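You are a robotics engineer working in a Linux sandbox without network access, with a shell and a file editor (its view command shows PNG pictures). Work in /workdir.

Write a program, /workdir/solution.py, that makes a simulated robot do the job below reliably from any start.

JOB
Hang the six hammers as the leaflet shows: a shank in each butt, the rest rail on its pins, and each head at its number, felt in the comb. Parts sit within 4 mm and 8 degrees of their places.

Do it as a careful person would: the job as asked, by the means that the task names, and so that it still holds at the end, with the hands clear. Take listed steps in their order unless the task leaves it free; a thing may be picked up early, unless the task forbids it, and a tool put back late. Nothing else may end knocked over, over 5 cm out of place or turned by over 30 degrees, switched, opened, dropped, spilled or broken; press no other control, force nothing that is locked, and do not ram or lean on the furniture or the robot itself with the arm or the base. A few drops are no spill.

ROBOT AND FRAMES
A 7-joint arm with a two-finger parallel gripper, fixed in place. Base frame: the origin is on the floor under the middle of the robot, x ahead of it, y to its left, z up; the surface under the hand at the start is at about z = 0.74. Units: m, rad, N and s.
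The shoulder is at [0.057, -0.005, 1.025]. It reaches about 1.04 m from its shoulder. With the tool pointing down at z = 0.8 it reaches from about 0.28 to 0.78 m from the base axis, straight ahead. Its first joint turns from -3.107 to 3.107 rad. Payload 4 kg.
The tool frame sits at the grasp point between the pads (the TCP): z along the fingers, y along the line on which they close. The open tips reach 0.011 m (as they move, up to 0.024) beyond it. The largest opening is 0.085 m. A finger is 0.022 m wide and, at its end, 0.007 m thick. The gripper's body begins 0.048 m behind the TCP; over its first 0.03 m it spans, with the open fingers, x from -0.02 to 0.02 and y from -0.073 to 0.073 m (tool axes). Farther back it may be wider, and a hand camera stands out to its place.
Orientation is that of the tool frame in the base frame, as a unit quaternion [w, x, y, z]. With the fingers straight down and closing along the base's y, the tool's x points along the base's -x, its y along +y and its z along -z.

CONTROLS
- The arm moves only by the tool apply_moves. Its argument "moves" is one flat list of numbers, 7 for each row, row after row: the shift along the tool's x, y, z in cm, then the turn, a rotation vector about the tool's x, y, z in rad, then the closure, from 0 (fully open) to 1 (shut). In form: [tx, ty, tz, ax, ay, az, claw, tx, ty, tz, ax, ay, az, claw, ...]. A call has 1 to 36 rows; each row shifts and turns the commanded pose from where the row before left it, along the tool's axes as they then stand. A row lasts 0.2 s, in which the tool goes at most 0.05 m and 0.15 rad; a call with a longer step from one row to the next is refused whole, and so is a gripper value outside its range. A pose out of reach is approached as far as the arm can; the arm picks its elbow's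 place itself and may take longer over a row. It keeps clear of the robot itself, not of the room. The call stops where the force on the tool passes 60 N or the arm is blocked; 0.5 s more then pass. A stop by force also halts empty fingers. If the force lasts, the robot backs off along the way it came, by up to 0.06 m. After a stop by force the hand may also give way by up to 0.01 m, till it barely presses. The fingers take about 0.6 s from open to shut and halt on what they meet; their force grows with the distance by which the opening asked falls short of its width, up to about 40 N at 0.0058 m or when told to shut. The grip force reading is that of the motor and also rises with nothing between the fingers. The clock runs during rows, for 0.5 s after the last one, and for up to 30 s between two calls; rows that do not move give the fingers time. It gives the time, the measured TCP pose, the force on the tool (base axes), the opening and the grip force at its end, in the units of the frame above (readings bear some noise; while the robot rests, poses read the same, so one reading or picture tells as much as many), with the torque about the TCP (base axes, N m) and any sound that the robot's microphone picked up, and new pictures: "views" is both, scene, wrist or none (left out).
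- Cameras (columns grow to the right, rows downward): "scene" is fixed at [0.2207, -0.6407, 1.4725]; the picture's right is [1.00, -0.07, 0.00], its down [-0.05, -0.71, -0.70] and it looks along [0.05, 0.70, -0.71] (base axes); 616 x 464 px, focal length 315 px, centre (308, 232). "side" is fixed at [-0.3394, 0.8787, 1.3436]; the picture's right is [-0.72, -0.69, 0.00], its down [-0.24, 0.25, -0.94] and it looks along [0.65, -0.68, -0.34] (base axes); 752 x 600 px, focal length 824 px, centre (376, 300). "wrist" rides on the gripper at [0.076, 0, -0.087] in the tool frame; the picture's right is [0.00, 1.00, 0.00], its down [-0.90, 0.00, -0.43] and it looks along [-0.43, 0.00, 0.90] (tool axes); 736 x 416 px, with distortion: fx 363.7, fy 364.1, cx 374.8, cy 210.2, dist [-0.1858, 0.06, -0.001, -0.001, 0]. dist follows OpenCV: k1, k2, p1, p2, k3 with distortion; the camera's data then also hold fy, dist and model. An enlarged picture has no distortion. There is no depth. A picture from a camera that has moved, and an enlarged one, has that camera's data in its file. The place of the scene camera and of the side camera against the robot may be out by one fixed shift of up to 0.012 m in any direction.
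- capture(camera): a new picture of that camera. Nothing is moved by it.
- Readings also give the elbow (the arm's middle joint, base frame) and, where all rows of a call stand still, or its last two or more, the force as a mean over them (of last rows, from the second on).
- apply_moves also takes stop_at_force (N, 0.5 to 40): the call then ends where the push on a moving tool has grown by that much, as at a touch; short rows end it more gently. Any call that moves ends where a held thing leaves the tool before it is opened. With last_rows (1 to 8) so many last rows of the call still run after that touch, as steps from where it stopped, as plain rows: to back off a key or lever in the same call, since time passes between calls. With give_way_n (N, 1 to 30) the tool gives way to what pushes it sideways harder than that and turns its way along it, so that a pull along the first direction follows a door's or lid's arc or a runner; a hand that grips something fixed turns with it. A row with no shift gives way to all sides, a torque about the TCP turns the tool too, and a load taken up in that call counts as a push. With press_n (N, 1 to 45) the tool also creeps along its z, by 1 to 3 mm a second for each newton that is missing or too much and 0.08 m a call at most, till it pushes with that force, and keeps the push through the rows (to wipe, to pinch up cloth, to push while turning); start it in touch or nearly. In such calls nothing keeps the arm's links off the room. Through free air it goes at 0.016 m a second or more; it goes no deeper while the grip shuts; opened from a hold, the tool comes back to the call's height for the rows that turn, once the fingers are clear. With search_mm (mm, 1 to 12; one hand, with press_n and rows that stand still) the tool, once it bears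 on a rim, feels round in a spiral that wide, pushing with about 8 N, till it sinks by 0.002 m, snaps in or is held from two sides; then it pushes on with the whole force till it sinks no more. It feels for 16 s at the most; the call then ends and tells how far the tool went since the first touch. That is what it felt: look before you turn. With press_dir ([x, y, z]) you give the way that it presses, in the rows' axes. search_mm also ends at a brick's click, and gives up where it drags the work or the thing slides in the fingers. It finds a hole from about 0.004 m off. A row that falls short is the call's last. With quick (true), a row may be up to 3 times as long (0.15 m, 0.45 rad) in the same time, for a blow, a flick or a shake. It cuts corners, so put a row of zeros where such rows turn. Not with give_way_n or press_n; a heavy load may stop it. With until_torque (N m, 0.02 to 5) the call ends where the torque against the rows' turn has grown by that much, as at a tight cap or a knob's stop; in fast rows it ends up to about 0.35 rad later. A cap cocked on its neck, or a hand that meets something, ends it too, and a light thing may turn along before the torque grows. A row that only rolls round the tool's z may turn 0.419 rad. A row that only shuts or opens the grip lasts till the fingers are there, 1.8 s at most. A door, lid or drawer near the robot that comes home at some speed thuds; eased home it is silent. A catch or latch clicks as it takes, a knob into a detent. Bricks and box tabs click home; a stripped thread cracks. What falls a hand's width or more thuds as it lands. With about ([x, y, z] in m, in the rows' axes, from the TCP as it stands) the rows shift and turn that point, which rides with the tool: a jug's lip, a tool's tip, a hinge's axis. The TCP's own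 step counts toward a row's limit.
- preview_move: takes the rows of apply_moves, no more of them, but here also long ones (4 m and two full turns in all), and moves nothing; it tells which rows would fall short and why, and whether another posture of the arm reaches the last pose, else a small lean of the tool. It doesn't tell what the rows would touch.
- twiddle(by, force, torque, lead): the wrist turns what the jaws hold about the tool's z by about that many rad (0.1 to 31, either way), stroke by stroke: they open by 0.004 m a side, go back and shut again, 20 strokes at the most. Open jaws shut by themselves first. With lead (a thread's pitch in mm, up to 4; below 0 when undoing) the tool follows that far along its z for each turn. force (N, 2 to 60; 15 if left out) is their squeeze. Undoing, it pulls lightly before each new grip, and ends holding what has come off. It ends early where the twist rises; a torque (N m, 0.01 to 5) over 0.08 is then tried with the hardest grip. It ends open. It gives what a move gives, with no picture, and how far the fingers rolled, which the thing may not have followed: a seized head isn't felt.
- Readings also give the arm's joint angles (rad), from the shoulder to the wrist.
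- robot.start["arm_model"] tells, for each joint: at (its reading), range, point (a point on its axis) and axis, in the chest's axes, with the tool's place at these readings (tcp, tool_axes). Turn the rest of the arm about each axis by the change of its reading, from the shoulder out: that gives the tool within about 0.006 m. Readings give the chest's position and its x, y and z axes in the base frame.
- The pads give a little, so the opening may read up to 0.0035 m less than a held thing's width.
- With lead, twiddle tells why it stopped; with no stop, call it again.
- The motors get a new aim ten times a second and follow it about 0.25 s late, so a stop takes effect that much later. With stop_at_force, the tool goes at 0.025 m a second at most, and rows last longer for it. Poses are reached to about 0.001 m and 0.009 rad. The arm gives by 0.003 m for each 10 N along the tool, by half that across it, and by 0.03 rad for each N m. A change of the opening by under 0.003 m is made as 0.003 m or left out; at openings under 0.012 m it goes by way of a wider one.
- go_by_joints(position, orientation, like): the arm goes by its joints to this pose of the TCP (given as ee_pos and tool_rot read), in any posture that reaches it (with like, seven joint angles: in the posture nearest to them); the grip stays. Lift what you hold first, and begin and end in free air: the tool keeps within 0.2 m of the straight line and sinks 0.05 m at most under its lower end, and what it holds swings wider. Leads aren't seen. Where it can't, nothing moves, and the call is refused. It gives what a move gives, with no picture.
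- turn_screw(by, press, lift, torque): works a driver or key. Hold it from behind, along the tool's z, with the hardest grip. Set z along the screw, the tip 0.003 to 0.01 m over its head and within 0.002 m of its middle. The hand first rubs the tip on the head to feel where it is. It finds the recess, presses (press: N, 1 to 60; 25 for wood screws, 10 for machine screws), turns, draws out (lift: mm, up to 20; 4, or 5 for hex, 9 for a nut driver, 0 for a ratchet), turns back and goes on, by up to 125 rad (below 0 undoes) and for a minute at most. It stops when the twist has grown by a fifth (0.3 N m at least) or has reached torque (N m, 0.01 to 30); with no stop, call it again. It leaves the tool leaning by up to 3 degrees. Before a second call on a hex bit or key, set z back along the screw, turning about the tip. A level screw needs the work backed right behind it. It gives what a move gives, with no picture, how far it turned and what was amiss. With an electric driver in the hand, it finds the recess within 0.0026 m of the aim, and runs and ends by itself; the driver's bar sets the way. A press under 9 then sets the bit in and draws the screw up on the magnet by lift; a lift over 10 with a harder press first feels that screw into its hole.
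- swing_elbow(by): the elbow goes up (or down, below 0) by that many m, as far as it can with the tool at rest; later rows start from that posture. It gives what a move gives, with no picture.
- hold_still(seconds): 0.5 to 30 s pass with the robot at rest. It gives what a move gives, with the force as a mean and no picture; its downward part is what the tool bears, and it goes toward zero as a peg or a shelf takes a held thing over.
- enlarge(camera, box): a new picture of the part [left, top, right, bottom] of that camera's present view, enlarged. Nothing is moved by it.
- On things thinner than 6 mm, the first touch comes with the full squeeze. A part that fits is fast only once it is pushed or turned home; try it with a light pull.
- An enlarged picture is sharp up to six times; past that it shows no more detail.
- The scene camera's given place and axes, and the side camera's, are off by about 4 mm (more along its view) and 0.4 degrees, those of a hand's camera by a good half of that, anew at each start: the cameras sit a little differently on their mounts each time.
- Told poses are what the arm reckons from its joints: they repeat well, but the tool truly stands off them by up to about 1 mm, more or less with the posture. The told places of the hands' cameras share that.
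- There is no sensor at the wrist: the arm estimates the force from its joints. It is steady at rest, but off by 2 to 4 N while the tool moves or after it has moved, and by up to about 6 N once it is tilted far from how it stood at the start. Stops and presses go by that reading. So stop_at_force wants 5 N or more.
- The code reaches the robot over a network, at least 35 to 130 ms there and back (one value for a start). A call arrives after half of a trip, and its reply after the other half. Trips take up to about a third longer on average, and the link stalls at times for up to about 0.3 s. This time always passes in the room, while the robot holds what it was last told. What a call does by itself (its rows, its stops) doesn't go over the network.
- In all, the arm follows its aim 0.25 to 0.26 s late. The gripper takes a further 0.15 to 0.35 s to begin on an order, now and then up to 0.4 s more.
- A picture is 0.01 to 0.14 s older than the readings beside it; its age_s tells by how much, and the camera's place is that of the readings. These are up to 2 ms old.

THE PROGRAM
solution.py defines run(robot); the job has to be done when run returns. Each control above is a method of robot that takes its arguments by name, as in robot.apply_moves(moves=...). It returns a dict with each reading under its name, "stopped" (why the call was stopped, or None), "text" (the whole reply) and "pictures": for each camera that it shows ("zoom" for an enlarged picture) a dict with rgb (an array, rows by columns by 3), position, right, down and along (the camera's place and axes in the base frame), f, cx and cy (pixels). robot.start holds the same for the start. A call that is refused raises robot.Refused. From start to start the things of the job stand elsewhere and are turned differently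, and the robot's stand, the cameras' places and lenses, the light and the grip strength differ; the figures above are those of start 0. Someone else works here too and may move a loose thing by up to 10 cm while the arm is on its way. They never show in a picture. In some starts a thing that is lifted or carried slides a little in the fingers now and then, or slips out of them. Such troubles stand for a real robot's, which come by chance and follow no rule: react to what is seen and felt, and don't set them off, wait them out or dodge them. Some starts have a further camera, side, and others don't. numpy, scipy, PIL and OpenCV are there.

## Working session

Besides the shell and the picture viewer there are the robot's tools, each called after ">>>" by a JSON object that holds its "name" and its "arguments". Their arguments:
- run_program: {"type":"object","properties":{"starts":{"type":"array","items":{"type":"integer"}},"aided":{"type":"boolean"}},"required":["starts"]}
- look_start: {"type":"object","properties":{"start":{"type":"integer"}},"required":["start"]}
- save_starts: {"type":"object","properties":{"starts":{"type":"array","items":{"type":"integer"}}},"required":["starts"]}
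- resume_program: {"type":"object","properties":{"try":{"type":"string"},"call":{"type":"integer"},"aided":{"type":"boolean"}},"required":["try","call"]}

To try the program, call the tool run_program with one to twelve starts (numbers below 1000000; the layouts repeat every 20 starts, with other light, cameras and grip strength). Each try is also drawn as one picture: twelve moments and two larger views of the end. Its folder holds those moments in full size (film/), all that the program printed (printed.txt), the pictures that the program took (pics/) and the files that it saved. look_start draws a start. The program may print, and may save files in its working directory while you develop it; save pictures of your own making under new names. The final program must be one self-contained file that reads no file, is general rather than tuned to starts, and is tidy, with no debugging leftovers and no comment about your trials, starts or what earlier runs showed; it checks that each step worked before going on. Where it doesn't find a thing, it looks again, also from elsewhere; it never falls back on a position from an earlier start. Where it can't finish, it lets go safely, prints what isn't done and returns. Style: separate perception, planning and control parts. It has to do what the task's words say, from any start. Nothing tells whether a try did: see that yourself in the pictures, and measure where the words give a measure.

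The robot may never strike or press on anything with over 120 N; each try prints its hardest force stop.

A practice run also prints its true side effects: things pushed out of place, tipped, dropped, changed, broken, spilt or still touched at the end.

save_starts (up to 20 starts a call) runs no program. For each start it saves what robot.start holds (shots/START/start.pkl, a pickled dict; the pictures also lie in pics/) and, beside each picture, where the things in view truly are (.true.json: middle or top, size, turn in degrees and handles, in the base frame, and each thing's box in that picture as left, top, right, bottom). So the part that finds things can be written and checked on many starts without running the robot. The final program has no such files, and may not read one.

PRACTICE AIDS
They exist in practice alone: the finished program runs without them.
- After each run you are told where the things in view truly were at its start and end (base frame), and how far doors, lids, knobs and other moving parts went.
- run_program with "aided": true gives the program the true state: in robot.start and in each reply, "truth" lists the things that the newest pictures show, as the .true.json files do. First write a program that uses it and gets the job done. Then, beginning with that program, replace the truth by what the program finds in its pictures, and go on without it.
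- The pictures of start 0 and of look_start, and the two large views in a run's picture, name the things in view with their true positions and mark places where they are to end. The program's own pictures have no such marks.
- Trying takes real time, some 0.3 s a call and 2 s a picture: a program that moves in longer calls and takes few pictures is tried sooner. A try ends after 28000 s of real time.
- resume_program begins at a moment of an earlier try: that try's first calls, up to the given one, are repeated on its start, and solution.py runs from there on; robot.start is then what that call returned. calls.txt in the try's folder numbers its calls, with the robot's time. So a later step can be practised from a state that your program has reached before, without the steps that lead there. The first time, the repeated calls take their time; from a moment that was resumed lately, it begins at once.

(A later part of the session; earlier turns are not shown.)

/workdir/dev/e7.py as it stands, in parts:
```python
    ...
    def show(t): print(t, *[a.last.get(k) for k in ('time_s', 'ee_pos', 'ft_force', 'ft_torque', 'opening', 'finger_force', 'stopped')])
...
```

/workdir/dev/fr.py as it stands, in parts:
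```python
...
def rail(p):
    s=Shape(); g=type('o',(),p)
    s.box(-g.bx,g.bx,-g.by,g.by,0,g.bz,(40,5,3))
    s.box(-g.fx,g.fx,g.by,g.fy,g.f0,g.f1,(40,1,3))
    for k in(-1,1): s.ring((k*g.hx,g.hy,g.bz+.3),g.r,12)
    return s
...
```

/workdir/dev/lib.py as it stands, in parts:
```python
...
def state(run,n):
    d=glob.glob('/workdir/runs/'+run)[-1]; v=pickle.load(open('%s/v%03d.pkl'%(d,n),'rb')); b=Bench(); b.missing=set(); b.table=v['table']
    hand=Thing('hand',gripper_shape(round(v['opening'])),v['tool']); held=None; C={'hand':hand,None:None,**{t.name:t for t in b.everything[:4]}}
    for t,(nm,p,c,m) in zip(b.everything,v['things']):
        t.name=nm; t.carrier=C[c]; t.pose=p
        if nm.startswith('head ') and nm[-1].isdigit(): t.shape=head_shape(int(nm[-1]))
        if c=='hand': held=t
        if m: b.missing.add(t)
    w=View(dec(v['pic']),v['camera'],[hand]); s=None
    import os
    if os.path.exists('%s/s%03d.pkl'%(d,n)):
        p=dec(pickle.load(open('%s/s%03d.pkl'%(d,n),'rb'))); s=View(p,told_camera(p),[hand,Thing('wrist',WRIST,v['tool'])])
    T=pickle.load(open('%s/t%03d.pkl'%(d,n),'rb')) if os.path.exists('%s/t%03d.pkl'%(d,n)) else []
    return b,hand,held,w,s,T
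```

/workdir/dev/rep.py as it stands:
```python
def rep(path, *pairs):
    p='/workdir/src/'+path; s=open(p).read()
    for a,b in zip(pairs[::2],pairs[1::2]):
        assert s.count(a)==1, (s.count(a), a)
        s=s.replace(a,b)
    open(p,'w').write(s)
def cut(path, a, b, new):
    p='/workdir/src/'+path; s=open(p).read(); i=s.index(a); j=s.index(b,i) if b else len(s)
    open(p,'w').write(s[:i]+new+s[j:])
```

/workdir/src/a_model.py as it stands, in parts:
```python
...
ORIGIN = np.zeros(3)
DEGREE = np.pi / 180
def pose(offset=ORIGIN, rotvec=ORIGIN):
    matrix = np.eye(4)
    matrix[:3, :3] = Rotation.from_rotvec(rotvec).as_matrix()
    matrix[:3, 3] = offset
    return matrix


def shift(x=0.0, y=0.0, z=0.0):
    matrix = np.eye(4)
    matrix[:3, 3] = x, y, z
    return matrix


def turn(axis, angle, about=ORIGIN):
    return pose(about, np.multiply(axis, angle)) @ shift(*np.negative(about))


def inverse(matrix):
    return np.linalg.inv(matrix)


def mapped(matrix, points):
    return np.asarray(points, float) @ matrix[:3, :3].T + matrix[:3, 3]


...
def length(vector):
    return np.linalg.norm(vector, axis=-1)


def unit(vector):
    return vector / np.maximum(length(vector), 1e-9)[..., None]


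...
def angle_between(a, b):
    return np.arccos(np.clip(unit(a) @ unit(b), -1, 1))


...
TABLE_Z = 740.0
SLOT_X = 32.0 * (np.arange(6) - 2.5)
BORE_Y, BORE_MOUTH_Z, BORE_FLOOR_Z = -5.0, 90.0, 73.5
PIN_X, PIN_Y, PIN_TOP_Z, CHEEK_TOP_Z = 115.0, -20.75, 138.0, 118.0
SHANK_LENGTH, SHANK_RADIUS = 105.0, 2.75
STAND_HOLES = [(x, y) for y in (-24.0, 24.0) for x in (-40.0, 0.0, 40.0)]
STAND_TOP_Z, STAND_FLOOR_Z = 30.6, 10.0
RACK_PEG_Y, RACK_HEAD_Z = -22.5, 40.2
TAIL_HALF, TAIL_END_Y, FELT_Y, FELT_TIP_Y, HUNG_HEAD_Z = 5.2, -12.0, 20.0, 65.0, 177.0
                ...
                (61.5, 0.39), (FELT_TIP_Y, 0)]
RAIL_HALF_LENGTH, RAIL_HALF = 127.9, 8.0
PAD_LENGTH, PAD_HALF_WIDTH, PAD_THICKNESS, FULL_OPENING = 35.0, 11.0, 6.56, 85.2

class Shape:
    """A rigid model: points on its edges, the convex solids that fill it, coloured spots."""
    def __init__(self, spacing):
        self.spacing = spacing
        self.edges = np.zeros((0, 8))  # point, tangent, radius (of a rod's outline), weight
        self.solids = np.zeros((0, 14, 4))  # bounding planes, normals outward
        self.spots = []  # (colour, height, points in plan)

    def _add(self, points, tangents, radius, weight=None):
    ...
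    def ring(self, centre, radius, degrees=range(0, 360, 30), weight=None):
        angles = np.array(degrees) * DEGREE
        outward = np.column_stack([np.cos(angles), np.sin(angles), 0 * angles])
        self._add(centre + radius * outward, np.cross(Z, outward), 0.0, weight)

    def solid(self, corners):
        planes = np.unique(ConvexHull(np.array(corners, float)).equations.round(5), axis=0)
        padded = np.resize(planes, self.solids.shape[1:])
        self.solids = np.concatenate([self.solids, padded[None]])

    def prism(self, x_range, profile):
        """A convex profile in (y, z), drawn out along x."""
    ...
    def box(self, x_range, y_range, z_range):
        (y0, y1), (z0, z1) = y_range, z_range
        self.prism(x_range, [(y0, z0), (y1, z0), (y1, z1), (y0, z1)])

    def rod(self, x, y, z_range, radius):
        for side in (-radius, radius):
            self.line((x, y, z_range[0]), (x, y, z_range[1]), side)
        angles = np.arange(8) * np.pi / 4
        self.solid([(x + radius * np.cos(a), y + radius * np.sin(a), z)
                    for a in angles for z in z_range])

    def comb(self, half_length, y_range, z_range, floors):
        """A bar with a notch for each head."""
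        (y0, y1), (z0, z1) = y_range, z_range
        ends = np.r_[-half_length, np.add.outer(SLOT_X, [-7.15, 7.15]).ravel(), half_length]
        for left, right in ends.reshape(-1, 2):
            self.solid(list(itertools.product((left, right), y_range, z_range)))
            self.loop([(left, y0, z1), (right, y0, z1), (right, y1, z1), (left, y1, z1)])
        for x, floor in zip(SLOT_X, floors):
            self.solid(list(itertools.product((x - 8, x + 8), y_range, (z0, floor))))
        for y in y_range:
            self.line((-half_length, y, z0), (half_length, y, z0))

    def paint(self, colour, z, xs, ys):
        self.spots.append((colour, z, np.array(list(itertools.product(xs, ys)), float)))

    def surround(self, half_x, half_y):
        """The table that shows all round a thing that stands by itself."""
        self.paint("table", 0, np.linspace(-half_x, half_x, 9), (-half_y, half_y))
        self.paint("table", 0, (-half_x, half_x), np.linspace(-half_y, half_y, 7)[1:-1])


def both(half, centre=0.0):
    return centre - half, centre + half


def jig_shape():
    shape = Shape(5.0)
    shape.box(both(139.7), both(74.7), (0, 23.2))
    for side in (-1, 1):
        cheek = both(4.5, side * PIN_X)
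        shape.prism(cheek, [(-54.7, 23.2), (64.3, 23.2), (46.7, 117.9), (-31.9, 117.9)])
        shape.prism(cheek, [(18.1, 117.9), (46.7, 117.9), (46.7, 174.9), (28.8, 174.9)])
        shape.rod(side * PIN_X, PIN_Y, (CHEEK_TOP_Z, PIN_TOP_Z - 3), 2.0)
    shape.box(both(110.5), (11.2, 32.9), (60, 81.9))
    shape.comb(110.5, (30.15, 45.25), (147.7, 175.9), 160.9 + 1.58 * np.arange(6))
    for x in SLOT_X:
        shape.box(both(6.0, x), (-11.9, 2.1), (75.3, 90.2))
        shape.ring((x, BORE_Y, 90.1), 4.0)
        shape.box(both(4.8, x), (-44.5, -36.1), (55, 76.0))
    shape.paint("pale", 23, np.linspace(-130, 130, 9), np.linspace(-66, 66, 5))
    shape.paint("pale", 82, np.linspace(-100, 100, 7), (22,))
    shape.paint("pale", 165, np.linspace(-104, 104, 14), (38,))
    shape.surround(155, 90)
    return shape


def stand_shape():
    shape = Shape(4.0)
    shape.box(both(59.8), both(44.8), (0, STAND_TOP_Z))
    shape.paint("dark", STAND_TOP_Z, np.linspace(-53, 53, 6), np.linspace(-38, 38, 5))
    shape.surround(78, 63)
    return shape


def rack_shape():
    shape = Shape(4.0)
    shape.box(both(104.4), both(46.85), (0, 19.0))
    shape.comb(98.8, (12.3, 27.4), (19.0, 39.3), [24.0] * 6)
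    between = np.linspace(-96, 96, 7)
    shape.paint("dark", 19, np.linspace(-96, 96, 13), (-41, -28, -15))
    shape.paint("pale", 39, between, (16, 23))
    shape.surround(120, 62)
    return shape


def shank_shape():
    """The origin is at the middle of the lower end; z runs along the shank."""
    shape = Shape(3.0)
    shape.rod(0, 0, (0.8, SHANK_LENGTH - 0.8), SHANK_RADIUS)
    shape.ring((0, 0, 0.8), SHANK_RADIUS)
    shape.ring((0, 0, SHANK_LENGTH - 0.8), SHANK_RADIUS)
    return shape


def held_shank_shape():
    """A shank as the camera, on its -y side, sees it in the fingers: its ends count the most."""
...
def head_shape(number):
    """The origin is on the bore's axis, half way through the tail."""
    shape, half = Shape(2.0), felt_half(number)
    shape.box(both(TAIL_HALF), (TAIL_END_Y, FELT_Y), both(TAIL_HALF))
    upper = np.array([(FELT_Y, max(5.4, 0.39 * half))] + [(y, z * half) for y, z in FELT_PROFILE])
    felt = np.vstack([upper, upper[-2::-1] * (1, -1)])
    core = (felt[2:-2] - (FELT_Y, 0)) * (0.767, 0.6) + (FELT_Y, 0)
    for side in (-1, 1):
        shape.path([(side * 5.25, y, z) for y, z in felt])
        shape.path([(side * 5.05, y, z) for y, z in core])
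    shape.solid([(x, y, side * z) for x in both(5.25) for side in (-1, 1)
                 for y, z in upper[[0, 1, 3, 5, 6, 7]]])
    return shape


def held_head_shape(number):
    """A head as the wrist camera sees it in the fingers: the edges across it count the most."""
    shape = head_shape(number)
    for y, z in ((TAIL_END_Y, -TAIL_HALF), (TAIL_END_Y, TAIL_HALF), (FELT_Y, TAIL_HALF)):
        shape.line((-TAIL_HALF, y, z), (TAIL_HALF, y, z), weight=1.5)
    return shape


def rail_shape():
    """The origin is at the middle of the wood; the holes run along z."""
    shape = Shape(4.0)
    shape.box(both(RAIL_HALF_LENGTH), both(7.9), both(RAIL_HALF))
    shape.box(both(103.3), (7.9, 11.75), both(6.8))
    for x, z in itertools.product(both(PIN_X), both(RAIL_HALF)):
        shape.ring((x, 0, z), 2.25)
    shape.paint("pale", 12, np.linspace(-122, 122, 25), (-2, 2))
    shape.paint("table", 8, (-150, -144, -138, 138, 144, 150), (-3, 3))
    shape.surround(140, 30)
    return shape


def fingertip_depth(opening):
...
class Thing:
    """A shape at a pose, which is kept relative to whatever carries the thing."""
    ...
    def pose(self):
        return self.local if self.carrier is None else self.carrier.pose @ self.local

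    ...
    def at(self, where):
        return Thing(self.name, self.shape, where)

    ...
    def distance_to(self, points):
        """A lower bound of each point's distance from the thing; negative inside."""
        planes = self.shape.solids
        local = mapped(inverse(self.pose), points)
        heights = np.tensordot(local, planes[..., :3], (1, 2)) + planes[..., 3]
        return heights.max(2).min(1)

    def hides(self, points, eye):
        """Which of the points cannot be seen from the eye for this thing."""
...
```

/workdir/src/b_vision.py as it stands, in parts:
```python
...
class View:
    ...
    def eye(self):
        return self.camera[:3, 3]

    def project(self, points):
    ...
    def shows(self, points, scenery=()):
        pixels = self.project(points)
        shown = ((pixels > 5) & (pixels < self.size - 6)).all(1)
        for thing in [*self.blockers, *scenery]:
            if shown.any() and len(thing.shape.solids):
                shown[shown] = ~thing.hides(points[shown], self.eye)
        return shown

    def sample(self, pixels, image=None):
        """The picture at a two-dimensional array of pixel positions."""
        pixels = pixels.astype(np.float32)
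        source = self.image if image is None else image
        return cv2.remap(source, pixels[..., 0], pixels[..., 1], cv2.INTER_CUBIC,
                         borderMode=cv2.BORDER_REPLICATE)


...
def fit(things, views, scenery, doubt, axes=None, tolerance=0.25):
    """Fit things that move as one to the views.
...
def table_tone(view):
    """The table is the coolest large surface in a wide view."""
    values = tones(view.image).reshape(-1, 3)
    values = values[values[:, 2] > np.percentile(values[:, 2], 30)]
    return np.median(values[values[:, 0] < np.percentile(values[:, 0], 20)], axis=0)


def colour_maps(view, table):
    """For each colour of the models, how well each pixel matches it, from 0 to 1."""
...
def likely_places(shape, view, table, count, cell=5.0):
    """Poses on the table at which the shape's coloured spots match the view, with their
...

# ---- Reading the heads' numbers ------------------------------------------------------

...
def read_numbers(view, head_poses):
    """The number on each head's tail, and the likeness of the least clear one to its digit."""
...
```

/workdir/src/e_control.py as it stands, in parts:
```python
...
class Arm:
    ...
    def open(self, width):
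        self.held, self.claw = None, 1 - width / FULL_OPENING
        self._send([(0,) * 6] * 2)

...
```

View /tmp/a.png

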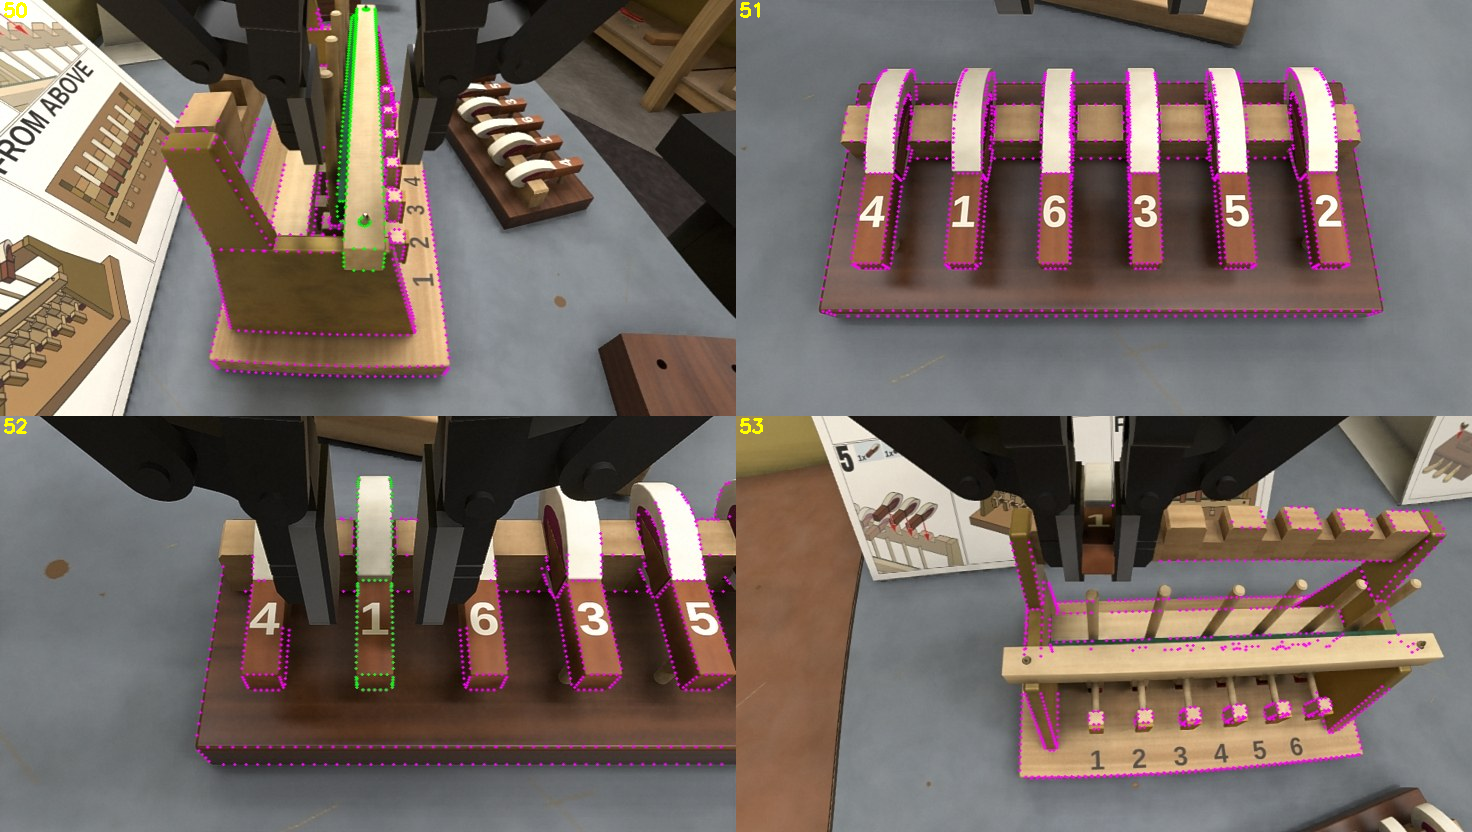

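```bash
cd /workdir; cat > dev/stats.py <<'E'
import sys,glob,re,numpy as np,collections
np.set_printoptions(precision=2,suppress=True,linewidth=200)
S=collections.defaultdict(list)
for f in sorted(sum([glob.glob('/workdir/runs/%s/log.txt'%a) for a in sys.argv[1:]],[])):
    step=''; kind=''
    for l in open(f):
        if l.startswith('== '):
            w=l.split()[1]
            if w.startswith(('fetch','place')): kind=w.split('_')[-1]
            step=w if w!='let_go' else 'after_'+kind
        m=re.match(r'\s+(hold|fit) (.{6}) q=(\S+) \[(.*?)\] \[(.*?)\] (\S+)',l)
        if not m: continue
        d=np.array(m[4].split(),float); r=np.array(m[5].split(),float)
        S[step,m[1],re.sub(r'\d','',m[2]).strip(),'aside' if m[6]=='aside' else ''].append([float(m[3]),*np.abs(d),*np.abs(r)])
for k,v in S.items():
    v=np.array(v); print('%-38s n=%3d q min %.2f p5 %.2f med %.2f'%(' '.join(k),len(v),v[:,0].min(),np.percentile(v[:,0],5),np.median(v[:,0])),'max',v[:,1:].max(0))
E
python dev/stats.py '017*' '015*'; grep -h -B6 "let_go jig 27" runs/017_*/log.txt | grep -E "mv|hold" | cut -c1-150 | head -24
```

```text
 fit pads                              n= 14 q min 0.70 p5 0.71 med 0.78 max [4.  2.4 3.5 0.2 0.1 0.2]
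find fit jig                           n= 50 q min 0.11 p5 0.13 med 0.52 max [ 7.4 16.1  3.8  1.1  0.4  8.5]
find fit stand                         n= 74 q min 0.08 p5 0.10 med 0.63 max [15.1 15.2  2.3  0.2  0.2  8.3]
find fit d rack                        n= 42 q min 0.31 p5 0.37 med 0.65 max [ 3.7 10.9  6.4  0.6  1.1  4.8]
find fit t rail                        n=121 q min 0.00 p5 0.00 med 0.37 max [11.3  8.1  1.8  0.2  0.2  3.7]
fetch_shank fit stand                  n= 84 q min 0.64 p5 0.69 med 0.77 max [1.6 1.8 1.2 0.3 0.2 0.4]
fetch_shank fit shank                  n= 84 q min 0.54 p5 0.57 med 0.70 max [0.3 0.  0.  0.4 0.2 0. ]
place_shank fit jig                    n=354 q min 0.52 p5 0.61 med 0.69 max [1.4 1.8 2.5 0.3 0.3 0.3]
place_shank fit jig aside              n=269 q min 0.62 p5 0.67 med 0.71 max [15.1 13.6  9.2  0.4  0.7  0.7]
place_shank hold shank                 n=269 q min 0.53 p5 0.61 med 0.71 max [ 0.3  1.3 12.2  0.9  0.2  0. ]
after_shank fit jig                    n= 84 q min 0.62 p5 0.64 med 0.71 max [0.8 0.6 0.5 0.2 0.2 0.2]
after_shank fit jig aside              n= 84 q min 0.62 p5 0.66 med 0.70 max [15.  13.1  8.7  0.4  0.7  0.6]
after_shank fit shank                  n= 84 q min 0.66 p5 0.72 med 0.78 max [0.2 0.1 1.7 1.6 1.9 0. ]
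fetch_rail fit t rail                  n= 25 q min 0.59 p5 0.63 med 0.76 max [1.7 2.1 1.8 0.2 0.1 0.3]
shift_rail fit t rail                  n=  1 q min 0.82 p5 0.82 med 0.82 max [1.8 0.8 1.7 0.  0.1 0. ]
after_rail fit t rail                  n= 15 q min 0.55 p5 0.63 med 0.74 max [0.9 2.4 1.1 0.9 0.3 0.1]
place_rail fit jig                     n= 69 q min 0.59 p5 0.60 med 0.65 max [1.5 1.3 0.8 0.2 0.4 0.3]
place_rail fit jig aside               n= 56 q min 0.61 p5 0.64 med 0.69 max [14.1 13.3  7.8  0.6  0.9  0.5]
place_rail hold t rail                 n= 56 q min 0.61 p5 0.70 med 0.76 max [ 0.8  1.1 13.2  0.2  7.5  0.8]
after_rail fit jig                     n= 13 q min 0.57 p5 0.59 med 0.66 max [0.8 0.5 0.7 0.2 0.3 0.3]
after_rail fit jig aside               n= 13 q min 0.62 p5 0.63 med 0.68 max [14.3 12.7  7.7  0.4  0.8  0.4]
read_heads fit d rack                  n= 14 q min 0.68 p5 0.68 med 0.72 max [1.5 1.5 1.  0.7 0.7 0.2]
fetch_head fit d rack                  n= 84 q min 0.74 p5 0.75 med 0.82 max [1.8 0.8 1.  0.3 0.4 0.3]
fetch_head fit head                    n= 84 q min 0.68 p5 0.72 med 0.83 max [0.2 0.3 0.5 2.3 2.4 0.6]
place_head fit jig                     n=190 q min 0.52 p5 0.56 med 0.68 max [2.8 9.  1.1 0.4 0.5 1.9]
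place_head fit jig aside               n=206 q min 0.56 p5 0.60 med 0.65 max [15.3 12.8  8.7  0.5  0.7  0.5]
place_head fit shank                   n= 95 q min 0.43 p5 0.51 med 0.66 max [0.1 0.1 0.1 1.1 0.6 0. ]
place_head hold head                   n=206 q min 0.64 p5 0.69 med 0.80 max [ 0.2  3.4  2.4 32.1  0.6  0.4]
after_head fit jig                     n= 83 q min 0.58 p5 0.66 med 0.74 max [0.8 1.2 0.7 0.2 0.3 0.2]
after_head fit jig aside               n= 83 q min 0.27 p5 0.59 med 0.66 max [15.4 12.8 18.2  0.7  0.5  0.6]
after_head fit head                    n= 83 q min 0.68 p5 0.76 med 0.81 max [1.  2.2 0.8 1.  2.4 1.1]
  mv 10 g [631.2 172.4 894.7] F [-1.  -0.7  0. ] op 19.7 S646 q7 1.08 held@jig [  0.6 -20.9 132.3] [-0.1  0.3 -0.1]  
   hold t rail q=0.76 [ 0.1 -0.   0. ] [ 0.1 -0.  -0. ] 2
  mv 10 g [714.1  12.1 895.6] F [ 1.7 -2.   1.9] op 19.5 S676 q7 1.48 held@jig [  0.1 -20.6 133.5] [ 0.   0.3 -0.1]  
   hold t rail q=0.73 [ 0.2 -0.1  0.3] [ 0.  -0.2 -0. ] 2
  mv 10 g [715.3 -60.8 894.5] F [0.1 0.1 0.2] op 19.5 S672 q7 -1.38 held@jig [ -0.7 -21.  133.2] [-0.1  0.1 -0.1]  
   hold t rail q=0.76 [ 0.3  0.1 -0.5] [-0.1  0.1  0. ] 2
  mv 10 g [640.5 -31.6 893.7] F [-0.9  1.5 -1.4] op 19.7 S624 q7 -1.06 held@jig [ -0.7 -20.8 132.7] [-0.1  0.2 -0. ]  
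   hold t rail q=0.76 [-0.1 -0.1  0.4] [-0.1 -0.2 -0. ] 2
  mv 10 g [645.7  80.5 893.3] F [-1.3  0.5  1.9] op 19.6 S644 q7 1.10 held@jig [  0.2 -20.2 132.4] [-0.3 -0.   0.2]  
   hold t rail q=0.79 [ 0.  -0.1  0.1] [ 0.1 -0.1 -0.1] 2
  mv 10 g [709.8 -10.  894.2] F [-0.2 -0.1 -1.3] op 19.6 S666 q7 1.37 held@jig [  0.3 -20.6 133.7] [-0.2 -0.1  0.1]  
   hold t rail q=0.80 [ 0.  -0.  -0.2] [ 0.1  0.1 -0. ] 2
  mv 10 g [651.3  10.6 894.6] F [ 1.8 -0.2 -1.4] op 19.4 S617 q7 -0.99 held@jig [ -0.2 -20.5 133.2] [ 0.2  0.2 -0.2]  
   hold t rail q=0.78 [-0.2 -0.2  0.1] [-0.   0.1  0.1] 2
  mv 10 g [747.3  87.  892.3] F [-0.7  0.6 -0.1] op 19.6 S711 q7 1.36 held@jig [  0.3 -20.5 132.7] [-2.1  0.2 -0. ]  
   hold t rail q=0.79 [-0.  -0.1 -0.1] [-0.   0.   0.1] 2
  mv 10 g [615.5 -45.5 891. ] F [ 1.4  1.2 -1.2] op 19.5 S611 q7 -0.90 held@jig [ -0.3 -20.  132.7] [0.  0.2 0. ]  
   hold t rail q=0.74 [-0.2  0.1  0.2] [-0.   0.1 -0. ] 2
  mv 10 g [678.  205.1 893.8] F [-0.1 -0.3 -2.5] op 19.6 S683 q7 1.25 held@jig [  0.1 -20.3 134. ] [ 0.2 -0.3 -0. ]  
   hold t rail q=0.79 [-0.1 -0.1  0. ] [-0.  0. -0.] 2
  mv 10 g [686.5 -79.4 893.4] F [ 1.4 -0.4 -2.7] op 19.7 S694 q7 -1.00 held@jig [ -0.8 -21.1 132.5] [-0.1 -0.1  0. ]  
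   hold t rail q=0.80 [-0.1  0.1 -0. ] [ 0. -0. -0.] 2
```

```bash
cd /workdir; cp -r src src_v17; cat > /tmp/e1.py <<'E'
exec(open('/workdir/dev/rep.py').read())
rep('a_model.py',
'''        self.spots = []  # (colour, height, points in plan)
''','''        self.colour = "pale"  # of the solids that are added next
        self.blocks = []  # (colour, corners) of each solid
        self.spots = []  # (colour, height, points in plan) while it stands on the table
        self.core = []  # (colour, points) that show their colour however it lies
        self.spine = np.eye(4)  # a frame at its middle, with x along its length
''',
'''        self.solids = np.concatenate([self.solids, padded[None]])
''','''        self.solids = np.concatenate([self.solids, padded[None]])
        self.blocks.append((self.colour, corners))
''',
'''    def surround(self''','''    def dye(self, colour, *points):
        self.core.append((colour, np.vstack(points)))

    def surround(self''',
'''def jig_shape():''','''def lattice(*coordinates):
    return np.array(list(itertools.product(*map(np.atleast_1d, coordinates))), float)


def jig_shape():''',
'''np.array(list(itertools.product(xs, ys)), float)))''','''lattice(xs, ys)))''',
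'''self.solid(list(itertools.product((left, right), y_range, z_range)))''','''self.solid(lattice((left, right), y_range, z_range))''',
'''self.solid(list(itertools.product((x - 8, x + 8), y_range, (z0, floor))))''','''self.solid(lattice((x - 8, x + 8), y_range, (z0, floor)))''',
'''    shape = Shape(4.0)
    shape.box(both(59.8)''','''    shape = Shape(4.0)
    shape.colour = "dark"
    shape.box(both(59.8)''',
'''    shape.box(both(104.4), both(46.85), (0, 19.0))
    shape.comb(98.8, (12.3, 27.4), (19.0, 39.3), [24.0] * 6)
    between = np.linspace(-96, 96, 7)
''','''    shape.comb(98.8, (12.3, 27.4), (19.0, 39.3), [24.0] * 6)
    shape.colour = "dark"
    shape.box(both(104.4), both(46.85), (0, 19.0))
''',
'''shape.paint("pale", 39, between, (16, 23))''','''shape.paint("pale", 39, np.linspace(-96, 96, 7), (16, 23))''',
'''    shape.ring((0, 0, SHANK_LENGTH - 0.8), SHANK_RADIUS)
    return''','''    shape.ring((0, 0, SHANK_LENGTH - 0.8), SHANK_RADIUS)
    shape.dye("pale", lattice(0, 0, np.linspace(2, SHANK_LENGTH - 2, 15)))
    shape.spine = shift(z=SHANK_LENGTH / 2) @ turn(Y, -np.pi / 2)
    return''',
'''    shape = Shape(5.0)
    shape.rod(0, 0, (0.8, SHANK_LENGTH - 0.8), SHANK_RADIUS)
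    shape.ring((0, 0, 0.8), SHANK_RADIUS, range''','''    shape = Shape(5.0)
    shape.rod(0, 0, (0.8, SHANK_LENGTH - 0.8), SHANK_RADIUS)
    shape.ring((0, 0, 0.8), SHANK_RADIUS, range''',
'''    shape.box(both(TAIL_HALF), (TAIL_END_Y, FELT_Y), both(TAIL_HALF))
''','''    shape.colour = "dark"
    shape.box(both(TAIL_HALF), (TAIL_END_Y, FELT_Y), both(TAIL_HALF))
    shape.colour = "white"
''',
'''                 for y, z in upper[[0, 1, 3, 5, 6, 7]]])
''','''                 for y, z in upper[[0, 1, 3, 5, 6, 7]]])
    shape.dye("white", [(0, y, z) for y, z in (felt[1:-1] - (FELT_Y, 0)) * (0.92, 0.85) + (FELT_Y, 0)])
    shape.dye("dark", lattice(0, np.linspace(TAIL_END_Y + 2, FELT_Y - 2, 5), 0))
    shape.spine = shift(y=HEAD_MIDDLE_Y) @ turn(Z, np.pi / 2)
''',
'''RAIL_HALF_LENGTH, RAIL_HALF = 127.9, 8.0
''','''HEAD_MIDDLE_Y = (TAIL_END_Y + FELT_TIP_Y) / 2
RAIL_HALF_LENGTH, RAIL_HALF, RAIL_WIDTH, RAIL_MIDDLE_Y = 127.9, 8.0, 19.7, 1.9
''',
'''    shape.box(both(103.3), (7.9, 11.75), both(6.8))
''','''    shape.colour = "green"
    shape.box(both(103.3), (7.9, 11.75), both(6.8))
''',
'''    shape.surround(140, 30)
''','''    shape.surround(140, 30)
    shape.dye("pale", lattice(np.linspace(-124, 124, 9), -4, both(5)))
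    shape.dye("green", lattice(np.linspace(-100, 100, 6), 10.3, both(5)))
''')
rep('b_vision.py',
'''# ---- Reading the heads' numbers''','''def unexplained(match, view, colour, scenery):
    """A colour's map, left undecided where the view shows a known thing of that colour."""
    known = np.zeros(match.shape, np.uint8)
    for thing in scenery:
        for corners in (corners for tint, corners in thing.shape.blocks if tint == colour):
            pixels = view.project(mapped(thing.pose, corners)).astype(np.int32)
            cv2.fillConvexPoly(known, cv2.convexHull(pixels), 1)
    match = np.where(cv2.dilate(known, np.ones((7, 7))), np.minimum(match, 0.3), match)
    match[[0, -1]] = match[:, [0, -1]] = 0
    return cv2.GaussianBlur(match, (0, 0), 1.0)


class ColourEvidence:
    """Where several views show the colours of a part that may lie anyhow."""

    def __init__(self, shape, views, table, scenery):
        self.shape, self.views = shape, views
        self.core = [(colour, mapped(inverse(shape.spine), points)) for colour, points in shape.core]
        maps = [colour_maps(view, table) for view in views]
        self.maps = {colour: [unexplained(layers[colour], view, colour, scenery)
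                              for view, layers in zip(views, maps)] for colour, _ in self.core}

    def match(self, colour, points):
        return np.mean([view.sample(view.project(points), layer)
                        for view, layer in zip(self.views, self.maps[colour])], 0)

    def score(self, middles, rotations):
        """How well the colours match at each of many poses of the part's spine, from 0 to 1."""
        total = 0
        for colour, points in self.core:
            placed = points @ np.swapaxes(rotations, 1, 2) + middles[:, None]
            total += (self.match(colour, placed) * (placed[..., 2] > TABLE_Z)).mean(1)
        return total / len(self.core)

    def score_at(self, where):
        spine = where @ self.shape.spine
        return self.score(spine[None, :3, 3], spine[None, :3, :3])[0]

    def likely_poses(self, near, count):
        """Poses within a hand's span of a point, found by climbing from matching spots."""
        random = np.random.default_rng(0)
        colour, marks = self.core[0]
        spots = random.uniform((-240, -240, 0), (240, 240, 1), (700, 700, 3))
        spots[..., 2] = 200 * spots[..., 2] ** 2.5
        spots += (*near[:2], TABLE_Z + 2)
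        spots = spots.reshape(-1, 3)[np.argsort(-self.match(colour, spots).ravel())[:6000]]
        spots = spots[np.sort(np.unique(np.rint(spots / 15), axis=0, return_index=True)[1])[:160]]

        def rotations(angles):
            return Rotation.from_euler("ZYX", angles.reshape(-1, 3)).as_matrix()

        angles = random.uniform(-1, 1, (len(spots), 150, 3)) ** (1, 3, 1) * (3.2, 1.6, 3.2)
        anchors = rotations(angles) @ random.choice(marks, angles.size // 3)[..., None]
        states = np.dstack([spots[:, None] - anchors.reshape(angles.shape), angles])
        swing = 2.5 / marks[:, 0].max()
        for spread in (3, 2, 2, 1.5, 1, 1, 0.7, 0.5, 0.4, 0.3):
            scores = self.score(states[..., :3].reshape(-1, 3), rotations(states[..., 3:]))
            scores = scores.reshape(len(spots), -1)
            best = states[np.arange(len(spots)), scores.argmax(1)]
            steps = random.normal(size=(len(spots), 40, 6)) * (5, 1.5, 2, swing, swing, 0.3)
            steps[..., :3] = steps[..., :3] @ np.swapaxes(rotations(best[:, 3:]), 1, 2)
            states = best[:, None] + spread * steps * np.linspace(0, 1, 40)[:, None]
        found = []
        for state in best[np.argsort(-scores.max(1))]:
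            spine = pose(state[:3], Rotation.from_euler("ZYX", state[3:]).as_rotvec())
            if all(length(spine[:3, 3] - other[:3, 3]) > 20 or spine[:3, 0] @ other[:3, 0] < -0.5
                   for other in found):
                found.append(spine)
        return [spine @ inverse(self.shape.spine) for spine in found[:count]]


# ---- Reading the heads' numbers''')
open('/workdir/src/b_vision.py','a').write('''

def number_side_up(views, where, scenery):
    """Of a head's pose and its mirror image, the one whose z side bears the white number."""
    xs, ys = np.meshgrid(np.linspace(-3, 3, 14), np.linspace(-2, 14, 36))
    patch = np.dstack([xs, ys, np.full(xs.shape, TAIL_HALF)])

    def evidence(face):
        points, total = mapped(face, patch), 0.0
        for view in views:
            facing = unit(view.eye - face[:3, 3]) @ face[:3, 2]
            if facing > 0.2 and view.shows(points.reshape(-1, 3), scenery).mean() > 0.9:
                low, high = np.percentile(view.sample(view.project(points))[..., 2], (35, 95))
                total += facing * np.clip(high / (low + 5) - 1.5, -0.5, 0.5)
        return total

    return max(where, where @ turn(Y, np.pi), key=evidence)
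''')
E
python /tmp/e1.py; cat > src/c_bench.py <<'E'

# ---- What is known of the things on the table ----------------------------------------

STANDING_DOUBT = np.array([3, 3, 1.2, 0.004, 0.004, 0.015])
SPOTTED_DOUBT = np.array([7, 7, 1.5, 0.004, 0.004, 0.05])
CAMERA_DOUBT = np.array([9, 9, 9, 0.007, 0.007, 0.007])
GOOD_FIT, SURE_FIT = 0.42, 0.5

# How a part may shift in the fingers: slides (mm), swings (degrees), the doubt of a swing, and
# how much lower it may then hang (mm).
Play = collections.namedtuple("Play", "slides swings swing_doubt sag")
SHANK_PLAY = Play((0, 7, 14, 21, 28), (0,), 0.018, 20)
SLANTED_SHANK_PLAY = Play((0, 5), range(0, 41, 8), 0.06, 20)
HEAD_PLAY = Play((0, 6), range(0, 57, 8), 0.06, 58)
RAIL_PLAY = Play((0, 5), range(0, 21, 4), 0.03, 45)


class Part(Thing):
    """A thing that belongs on the jig."""

    def __init__(self, name, shape, play, local=None, carrier=None, held_shape=None):
        super().__init__(name, shape, local, carrier)
        self.play, self.free_shape, self.held_shape = play, shape, held_shape or shape
        self.seat = None  # its pose on the jig, in the jig's frame

    @property
    def spine(self):
        return self.pose @ self.free_shape.spine

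    def hand_to(self, carrier, held=False):
        super().hand_to(carrier)
        self.shape = self.held_shape if held else self.free_shape


class Bench:
    """The things of the job and their poses, kept up to date from pictures."""

    def __init__(self):
        self.jig = Thing("jig", jig_shape())
        self.stand = Thing("shank stand", stand_shape())
        self.rack = Thing("head rack", rack_shape())
        self.rail = Part("rest rail", rail_shape(), RAIL_PLAY)
        self.shanks = [Part("shank", shank_shape(), SHANK_PLAY, shift(x, y, STAND_FLOOR_Z),
                            self.stand, held_shank_shape()) for x, y in STAND_HOLES]
        self.heads = [Part("head", head_shape(3), HEAD_PLAY, shift(x, RACK_PEG_Y, RACK_HEAD_Z),
                           self.rack) for x in SLOT_X]
        self.rail.seat = shift(0, PIN_Y, CHEEK_TOP_Z + RAIL_HALF)
        self.holders = [self.jig, self.stand, self.rack]
        self.everything = [*self.holders, self.rail, *self.shanks, *self.heads]
        self.missing = {*self.holders, self.rail}
        self.table = None

    def scenery(self):
        """The things whose places are known."""
        return [thing for thing in self.everything
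                if thing not in self.missing and thing.carrier not in self.missing]

    def besides(self, part):
        return [thing for thing in self.scenery() if thing is not part]

    def load_of(self, thing):
        return [part for part in self.everything if part.carrier is thing]

    def fit_standing(self, thing, view, doubt):
        """Fit a thing that stands on the table; a stand or rack is known by its load, too."""
        things = [thing] if thing is self.jig else [thing, *self.load_of(thing)]
        return fit(things, [view], self.scenery() + self.load_of(thing), doubt)

    def track(self, thing, view, least=GOOD_FIT):
        """Refine the pose of a thing that stands on the table; False if it is not there."""
        where, share = self.fit_standing(thing, view, STANDING_DOUBT)
        if share >= least:
            thing.pose = where
        return share >= least

    def guesses(self, thing, view):
        """Poses at which a wide view may show a thing that stands on the table, the best first."""
        if self.table is None:
            self.table = table_tone(view)
        fits, lift = [], shift(z=RAIL_HALF * (thing is self.rail))
        for place, score in likely_places(thing.shape, view, self.table, 3):
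            for flip in (0, np.pi) if score > 0.45 else ():
                thing.pose = place @ turn(Z, flip) @ lift
                fits.append(self.fit_standing(thing, view, SPOTTED_DOUBT))
        fits.sort(key=lambda result: -result[1])
        return [where for where, share in fits[:2] if share > 0.33]

    def register(self, view):
        """Correct the pose of a fixed camera by the jig; False if that does not show."""
        jig = self.jig
        seen, share = fit([jig], [view], self.scenery(), CAMERA_DOUBT, jig.pose @ shift(z=50))
        view.camera = jig.pose @ inverse(seen) @ view.camera
        return share >= GOOD_FIT

    def measure(self, part, views, doubt, about=ORIGIN):
        """Refine the pose of a part that has a little play; False if it is not there."""
        where, share = fit([part], views, self.scenery(), doubt, part.pose @ shift(*about), 0.15)
        if share >= 0.25:
            part.pose = where
        return share >= GOOD_FIT + 0.04

    def measure_hold(self, part, views):
        """Find how a part sits in the fingers, where its weight may have shifted it."""
        pads, scenery, play = part.carrier.pose @ shift(z=9), self.besides(part), part.play
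        across, middle = pads[:3, 1], pads[:3, 3]
        down = unit(across * across[2] - Z)
        swing_axis = across * np.sign(np.cross(Z, part.spine[:3, 3] - middle) @ across)
        fits = []
        for slide, swing in itertools.product(play.slides, play.swings):
            moved = shift(*slide * down) @ turn(swing_axis, swing * DEGREE, middle)
            shifted = part.at(moved @ part.pose)
            if not fits or shifted.distance_to([middle])[0] < 8:
                doubt = (0.8, 0.25, 2.5, 0.005, play.swing_doubt, 0.005)
                where, share = fit([shifted], views, scenery, doubt, moved @ pads, 0.15)
                fits.append((share - 0.08 * bool(fits), where))
        doubt = (0.3, 0.25, 0.4, 0.005, 0.3 * play.swing_doubt, 0.005)
        where, share = fit([part], views, scenery, doubt, pads, 0.15)
        share, part.pose = max([(share + 0.03, where), *fits], key=lambda result: result[0])
        return share

    def fit_loose(self, part, guess, views, colours):
        """Fit a loose part near a guess, whatever side is up: its pose, and a score of it."""
        spine, scenery = part.shape.spine, self.besides(part)
        swing = 8 / np.ptp(part.shape.edges[:, :3], axis=0).max()
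        fits = []
        for roll in np.arange(1 if part in self.shanks else 8) * np.pi / 4:
            frame = guess @ spine @ turn(X, roll)
            fits.append(fit([part.at(frame @ inverse(spine))], views, scenery,
                            (4, 2.5, 2.5, 0.22, swing, swing), frame))
        return max(fits, key=lambda result: result[1] + 0.3 * colours.score_at(result[0]))

    def loose_guesses(self, part, views, near):
        """Poses at which wide views may show a loose part, the best first."""
        colours = ColourEvidence(part.shape, views, self.table, self.besides(part))
        fits = [self.fit_loose(part, guess, views, colours)
                for guess in colours.likely_poses(near, 5)]
        fits.sort(key=lambda result: -result[1])
        return [where for where, share in fits[:3] if share > 0.33]

    def pin_down(self, part, views):
        """Measure a loose part in close views, right side up; False if it is not there."""
        colours = ColourEvidence(part.shape, views, self.table, self.besides(part))
        where, share = self.fit_loose(part, part.pose, views, colours)
        if part in self.heads:
            where = number_side_up(views, where, self.besides(part))
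        elif where[2, 2] < 0:
            where = where @ turn(Y, np.pi, part.shape.spine[:3, 3])
        part.pose = where
        return share >= SURE_FIT and colours.score_at(where) > 0.2

    def room_in(self, view, part):
        """A test: does the view show bare table round these points of the part, and nothing
        unknown under these points of the hand?"""
        table = colour_maps(view, self.table)["table"]
        around = 25 * np.array([ORIGIN, X, -X, Y, -Y])

        def look_under(points):
            points = points * (1, 1, 0) + TABLE_Z * Z
            bare = view.sample(view.project(points[None]), table)[0] > 0.5
            bare |= part.hides(points, view.eye) | (part.distance_to(points) < 15)
            return bare, view.shows(points, self.besides(part))

        def test(part_points, hand_points):
            bare, shown = look_under((part_points[::5, None] + around).reshape(-1, 3))
            if (bare & shown).mean() < 0.98:
                return False
            bare, shown = look_under(hand_points[hand_points[:, 2] < TABLE_Z + 100][::5])
            return (bare | ~shown).mean() > 0.9

        return test

    def number_shanks(self):
        """Give the shanks their butts, the nearest to the robot first."""
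        self.shanks.sort(key=lambda shank: length(shank.pose[:2, 3]))
        for number, (shank, x) in enumerate(zip(self.shanks, SLOT_X), 1):
            shank.name, shank.seat = f"shank {number}", shift(x, BORE_Y, BORE_FLOOR_Z)

    def number_heads(self, view):
        """Read the numbers and sort the heads by them; False if they cannot be read."""
        numbers, likeness = read_numbers(view, [head.pose for head in self.heads])
        if likeness < 0.4:
            return False
        for head, number in zip(self.heads, numbers):
            head.name, head.seat = f"head {number}", shift(SLOT_X[number - 1], BORE_Y, HUNG_HEAD_Z)
            head.shape = head.free_shape = head_shape(number)
            head.held_shape = held_head_shape(number)
        self.heads.sort(key=lambda head: head.name)
        return True

    def face_rail(self, view):
        """Settle which side of the lying rail bears the green cloth; False if neither shows it."""
        green, scores = colour_maps(view, self.table)["green"], []
        xs, ys = np.meshgrid(np.linspace(-95, 95, 40), np.linspace(7, 15, 9))
        strip = np.dstack([xs, ys, np.full(xs.shape, 5.0)])
        options = [self.rail.pose @ turn(Z, flip) for flip in (0, np.pi)]
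        for where in options:
            scores.append(view.sample(view.project(mapped(where, strip)), green).max(0).mean())
        self.rail.pose = options[int(np.argmax(scores))]
        return max(scores) > 0.3 + min(scores) and self.track(self.rail, view)

    def seat(self, part, lift=0.0):
        return self.jig.pose @ shift(z=lift) @ part.seat

    def is_home(self, part):
        """Whether a part was last seen at its place on the jig."""
        seat = self.seat(part) @ part.free_shape.spine
        offset = part.spine[:3, 3] - seat[:3, 3]
        tilt = max(angle_between(part.spine[:3, 0], seat[:3, 0]), angle_between(part.pose[:3, 2], Z))
        return (part not in self.missing and length(offset) < 4 and abs(offset[2]) < 3
                and tilt < 6 * DEGREE)

E
cat > dev/t9.py <<'E'
exec(open('/workdir/dev/lib.py').read())
for run in ('016_start21','016_start34'):
    S=[state(run,n) for n in range(20,26)]; b=S[-1][0]; T=[]
    for s in S: T+=[t for t in s[5] if t not in T]
    for part,key,vs in ((b.shanks[0],'hammer shank',(0,1,2)),(b.shanks[0],'hammer shank',(0,2,3)),(b.heads[2],'felt hammer head',(2,3,5))):
        views=[S[i][3] for i in vs]; t0=time.time(); near=(b.stand if vs[1]==1 else b.rack).pose[:3,3]
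        col=ColourEvidence(part.shape,views,b.table,b.besides(part)); G=col.likely_poses(near,8); t1=time.time()
        ims=[]
        for g in G:
            w,q=b.fit_loose(part,g,views,col); c=(w@part.shape.spine)[:3,3]
            t=min((t for t in T if t['name']==key),key=lambda t:length(1000*np.array(t['centre'])-c))
            if part in b.heads: w=number_side_up(views,w,b.besides(part))
            print(run[-2:],key[-5:],'col %.2f>%.2f q %.2f'%(col.score_at(g),col.score_at(w),q),'move %.1f'%length((g@part.shape.spine)[:3,3]-c),'err',(1000*np.array(t['centre'])-c).round(1),'tilt',t['tilt'],'%.0f'%np.degrees(angle_between(w[:3,2],Z)))
        print('  %.1fs %.1fs'%(t1-t0,time.time()-t1))
E
sed -i 's/t.shape=head_shape(int(nm\[-1\]))/t.shape=t.free_shape=head_shape(int(nm[-1]))/' dev/lib.py; python dev/t9.py
```

```text
21 shank col 1.00>1.00 q 0.83 move 2.7 err [ 0.  -1.2 -2.1] tilt 90 89
21 shank col 1.00>1.00 q 0.82 move 2.0 err [ 0.  -1.3 -2.2] tilt 90 91
21 shank col 0.99>0.99 q 0.80 move 4.1 err [ 0.5 -0.8 -2.1] tilt 90 90
21 shank col 0.99>0.99 q 0.81 move 1.0 err [ 0.5 -0.9 -1.9] tilt 90 90
21 shank col 0.93>0.50 q 0.35 move 1.4 err [ 61.9 -94.8   3. ] tilt 90 90
21 shank col 0.93>0.63 q 0.35 move 1.9 err [ 61.9 -94.7   2.9] tilt 90 90
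21 shank col 0.91>0.87 q 0.73 move 9.2 err [-0.8 -0.7 -2.6] tilt 0 1
21 shank col 0.90>0.87 q 0.73 move 8.5 err [-0.7 -0.7 -2.5] tilt 0 179
  0.7s 0.4s
21 shank col 1.00>1.00 q 0.83 move 3.2 err [ 0.1 -1.4 -3. ] tilt 90 88
21 shank col 0.98>0.91 q 0.71 move 6.0 err [-0.5 -0.8 -2.2] tilt 90 89
21 shank col 0.98>0.91 q 0.71 move 5.9 err [-0.5 -0.8 -2.2] tilt 90 91
21 shank col 0.89>0.87 q 0.15 move 3.0 err [-93.1  51.1 -54.6] tilt 61 131
21 shank col 0.88>0.92 q 0.57 move 8.0 err [  4.3  -1.5 -18.1] tilt 90 110
21 shank col 0.87>0.83 q 0.76 move 9.9 err [-0.7 -0.7 -2.7] tilt 0 179
21 shank col 0.87>0.75 q 0.21 move 4.1 err [-71.5  51.4 -65.6] tilt 61 136
21 shank col 0.87>0.62 q 0.32 move 7.3 err [-77.   46.2 -62.4] tilt 61 39
  0.7s 0.4s
21  head col 0.82>0.67 q 0.44 move 5.0 err [ 5.   0.5 -9.7] tilt 128 127
21  head col 0.81>0.77 q 0.58 move 4.6 err [ 0.5 -1.7 -4.5] tilt 90 89
21  head col 0.80>0.66 q 0.68 move 6.2 err [-0.6 -0.8 -3.2] tilt 9 12
21  head col 0.77>0.52 q 0.39 move 3.7 err [ -9.1  12.1 -11.2] tilt 63 119
21  head col 0.75>0.58 q 0.23 move 5.7 err [  8.9 -18.1 -22.4] tilt 128 70
21  head col 0.71>0.30 q 0.45 move 4.2 err [-3.4  9.  -6.7] tilt 63 114
21  head col 0.71>0.38 q 0.21 move 4.5 err [ 11.  -17.5 -26.8] tilt 128 110
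21  head col 0.70>0.38 q 0.26 move 6.5 err [ -2.  -32.1  -2.2] tilt 128 59
  0.8s 5.1s
34 shank col 1.00>0.99 q 0.77 move 0.9 err [-1.1  1.3 -0.2] tilt 112 112
34 shank col 0.99>0.99 q 0.76 move 1.0 err [-1.2  1.3 -0.2] tilt 112 68
34 shank col 0.90>0.85 q 0.77 move 9.5 err [-0.6  1.5 -0.7] tilt 0 180
34 shank col 0.89>0.85 q 0.77 move 9.9 err [-0.6  1.6 -0.7] tilt 0 0
34 shank col 0.89>0.87 q 0.36 move 5.1 err [ 141.1 -148.9   61.1] tilt 0 90
34 shank col 0.89>0.87 q 0.36 move 4.6 err [ 141.1 -148.8   61.1] tilt 0 90
34 shank col 0.73>0.64 q 0.35 move 7.0 err [ 28.3  -8.6 -22. ] tilt 112 153
34 shank col 0.73>0.66 q 0.09 move 1.9 err [  96.  -117.7   18.8] tilt 0 29
  0.6s 0.4s
34 shank col 0.99>0.98 q 0.78 move 0.9 err [-0.7  1.8 -0.9] tilt 112 68
34 shank col 0.99>0.98 q 0.79 move 0.9 err [-0.7  1.8 -0.9] tilt 112 112
34 shank col 0.94>0.93 q 0.75 move 1.2 err [-0.3  2.2 -1.6] tilt 90 89
34 shank col 0.94>0.93 q 0.73 move 1.5 err [-0.3  2.2 -1.5] tilt 90 91
34 shank col 0.88>0.83 q 0.48 move 4.9 err [ -0.4   1.8 -17. ] tilt 0 179
34 shank col 0.87>0.84 q 0.51 move 2.8 err [-0.4  1.7 -7.7] tilt 0 0
34 shank col 0.86>0.85 q 0.55 move 1.6 err [ -7.8 123.8 -74.8] tilt 90 56
34 shank col 0.76>0.74 q 0.32 move 2.8 err [ 107.8  106.9 -160.8] tilt 90 43
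  0.7s 0.3s
34  head col 0.95>0.87 q 0.66 move 8.3 err [-0.7  2.4 -1.8] tilt 172 169
34  head col 0.81>0.74 q 0.54 move 9.0 err [-1.6  1.1 -1.2] tilt 102 92
34  head col 0.77>0.64 q 0.30 move 2.6 err [ 16.3  -5.5 -28.9] tilt 102 100
34  head col 0.75>0.63 q 0.58 move 4.9 err [-30.3  -4.7   6.8] tilt 9 27
34  head col 0.74>0.72 q 0.26 move 7.0 err [  7.1 -14.   -9.7] tilt 102 147
34  head col 0.74>0.70 q 0.54 move 11.0 err [-1.4  0.4  2.2] tilt 102 91
34  head col 0.66>0.62 q 0.75 move 3.5 err [ 0.1  1.7 -0.9] tilt 9 10
34  head col 0.65>0.57 q 0.32 move 3.6 err [-14.4   0.3 -28. ] tilt 9 60
  0.7s 5.3s
```

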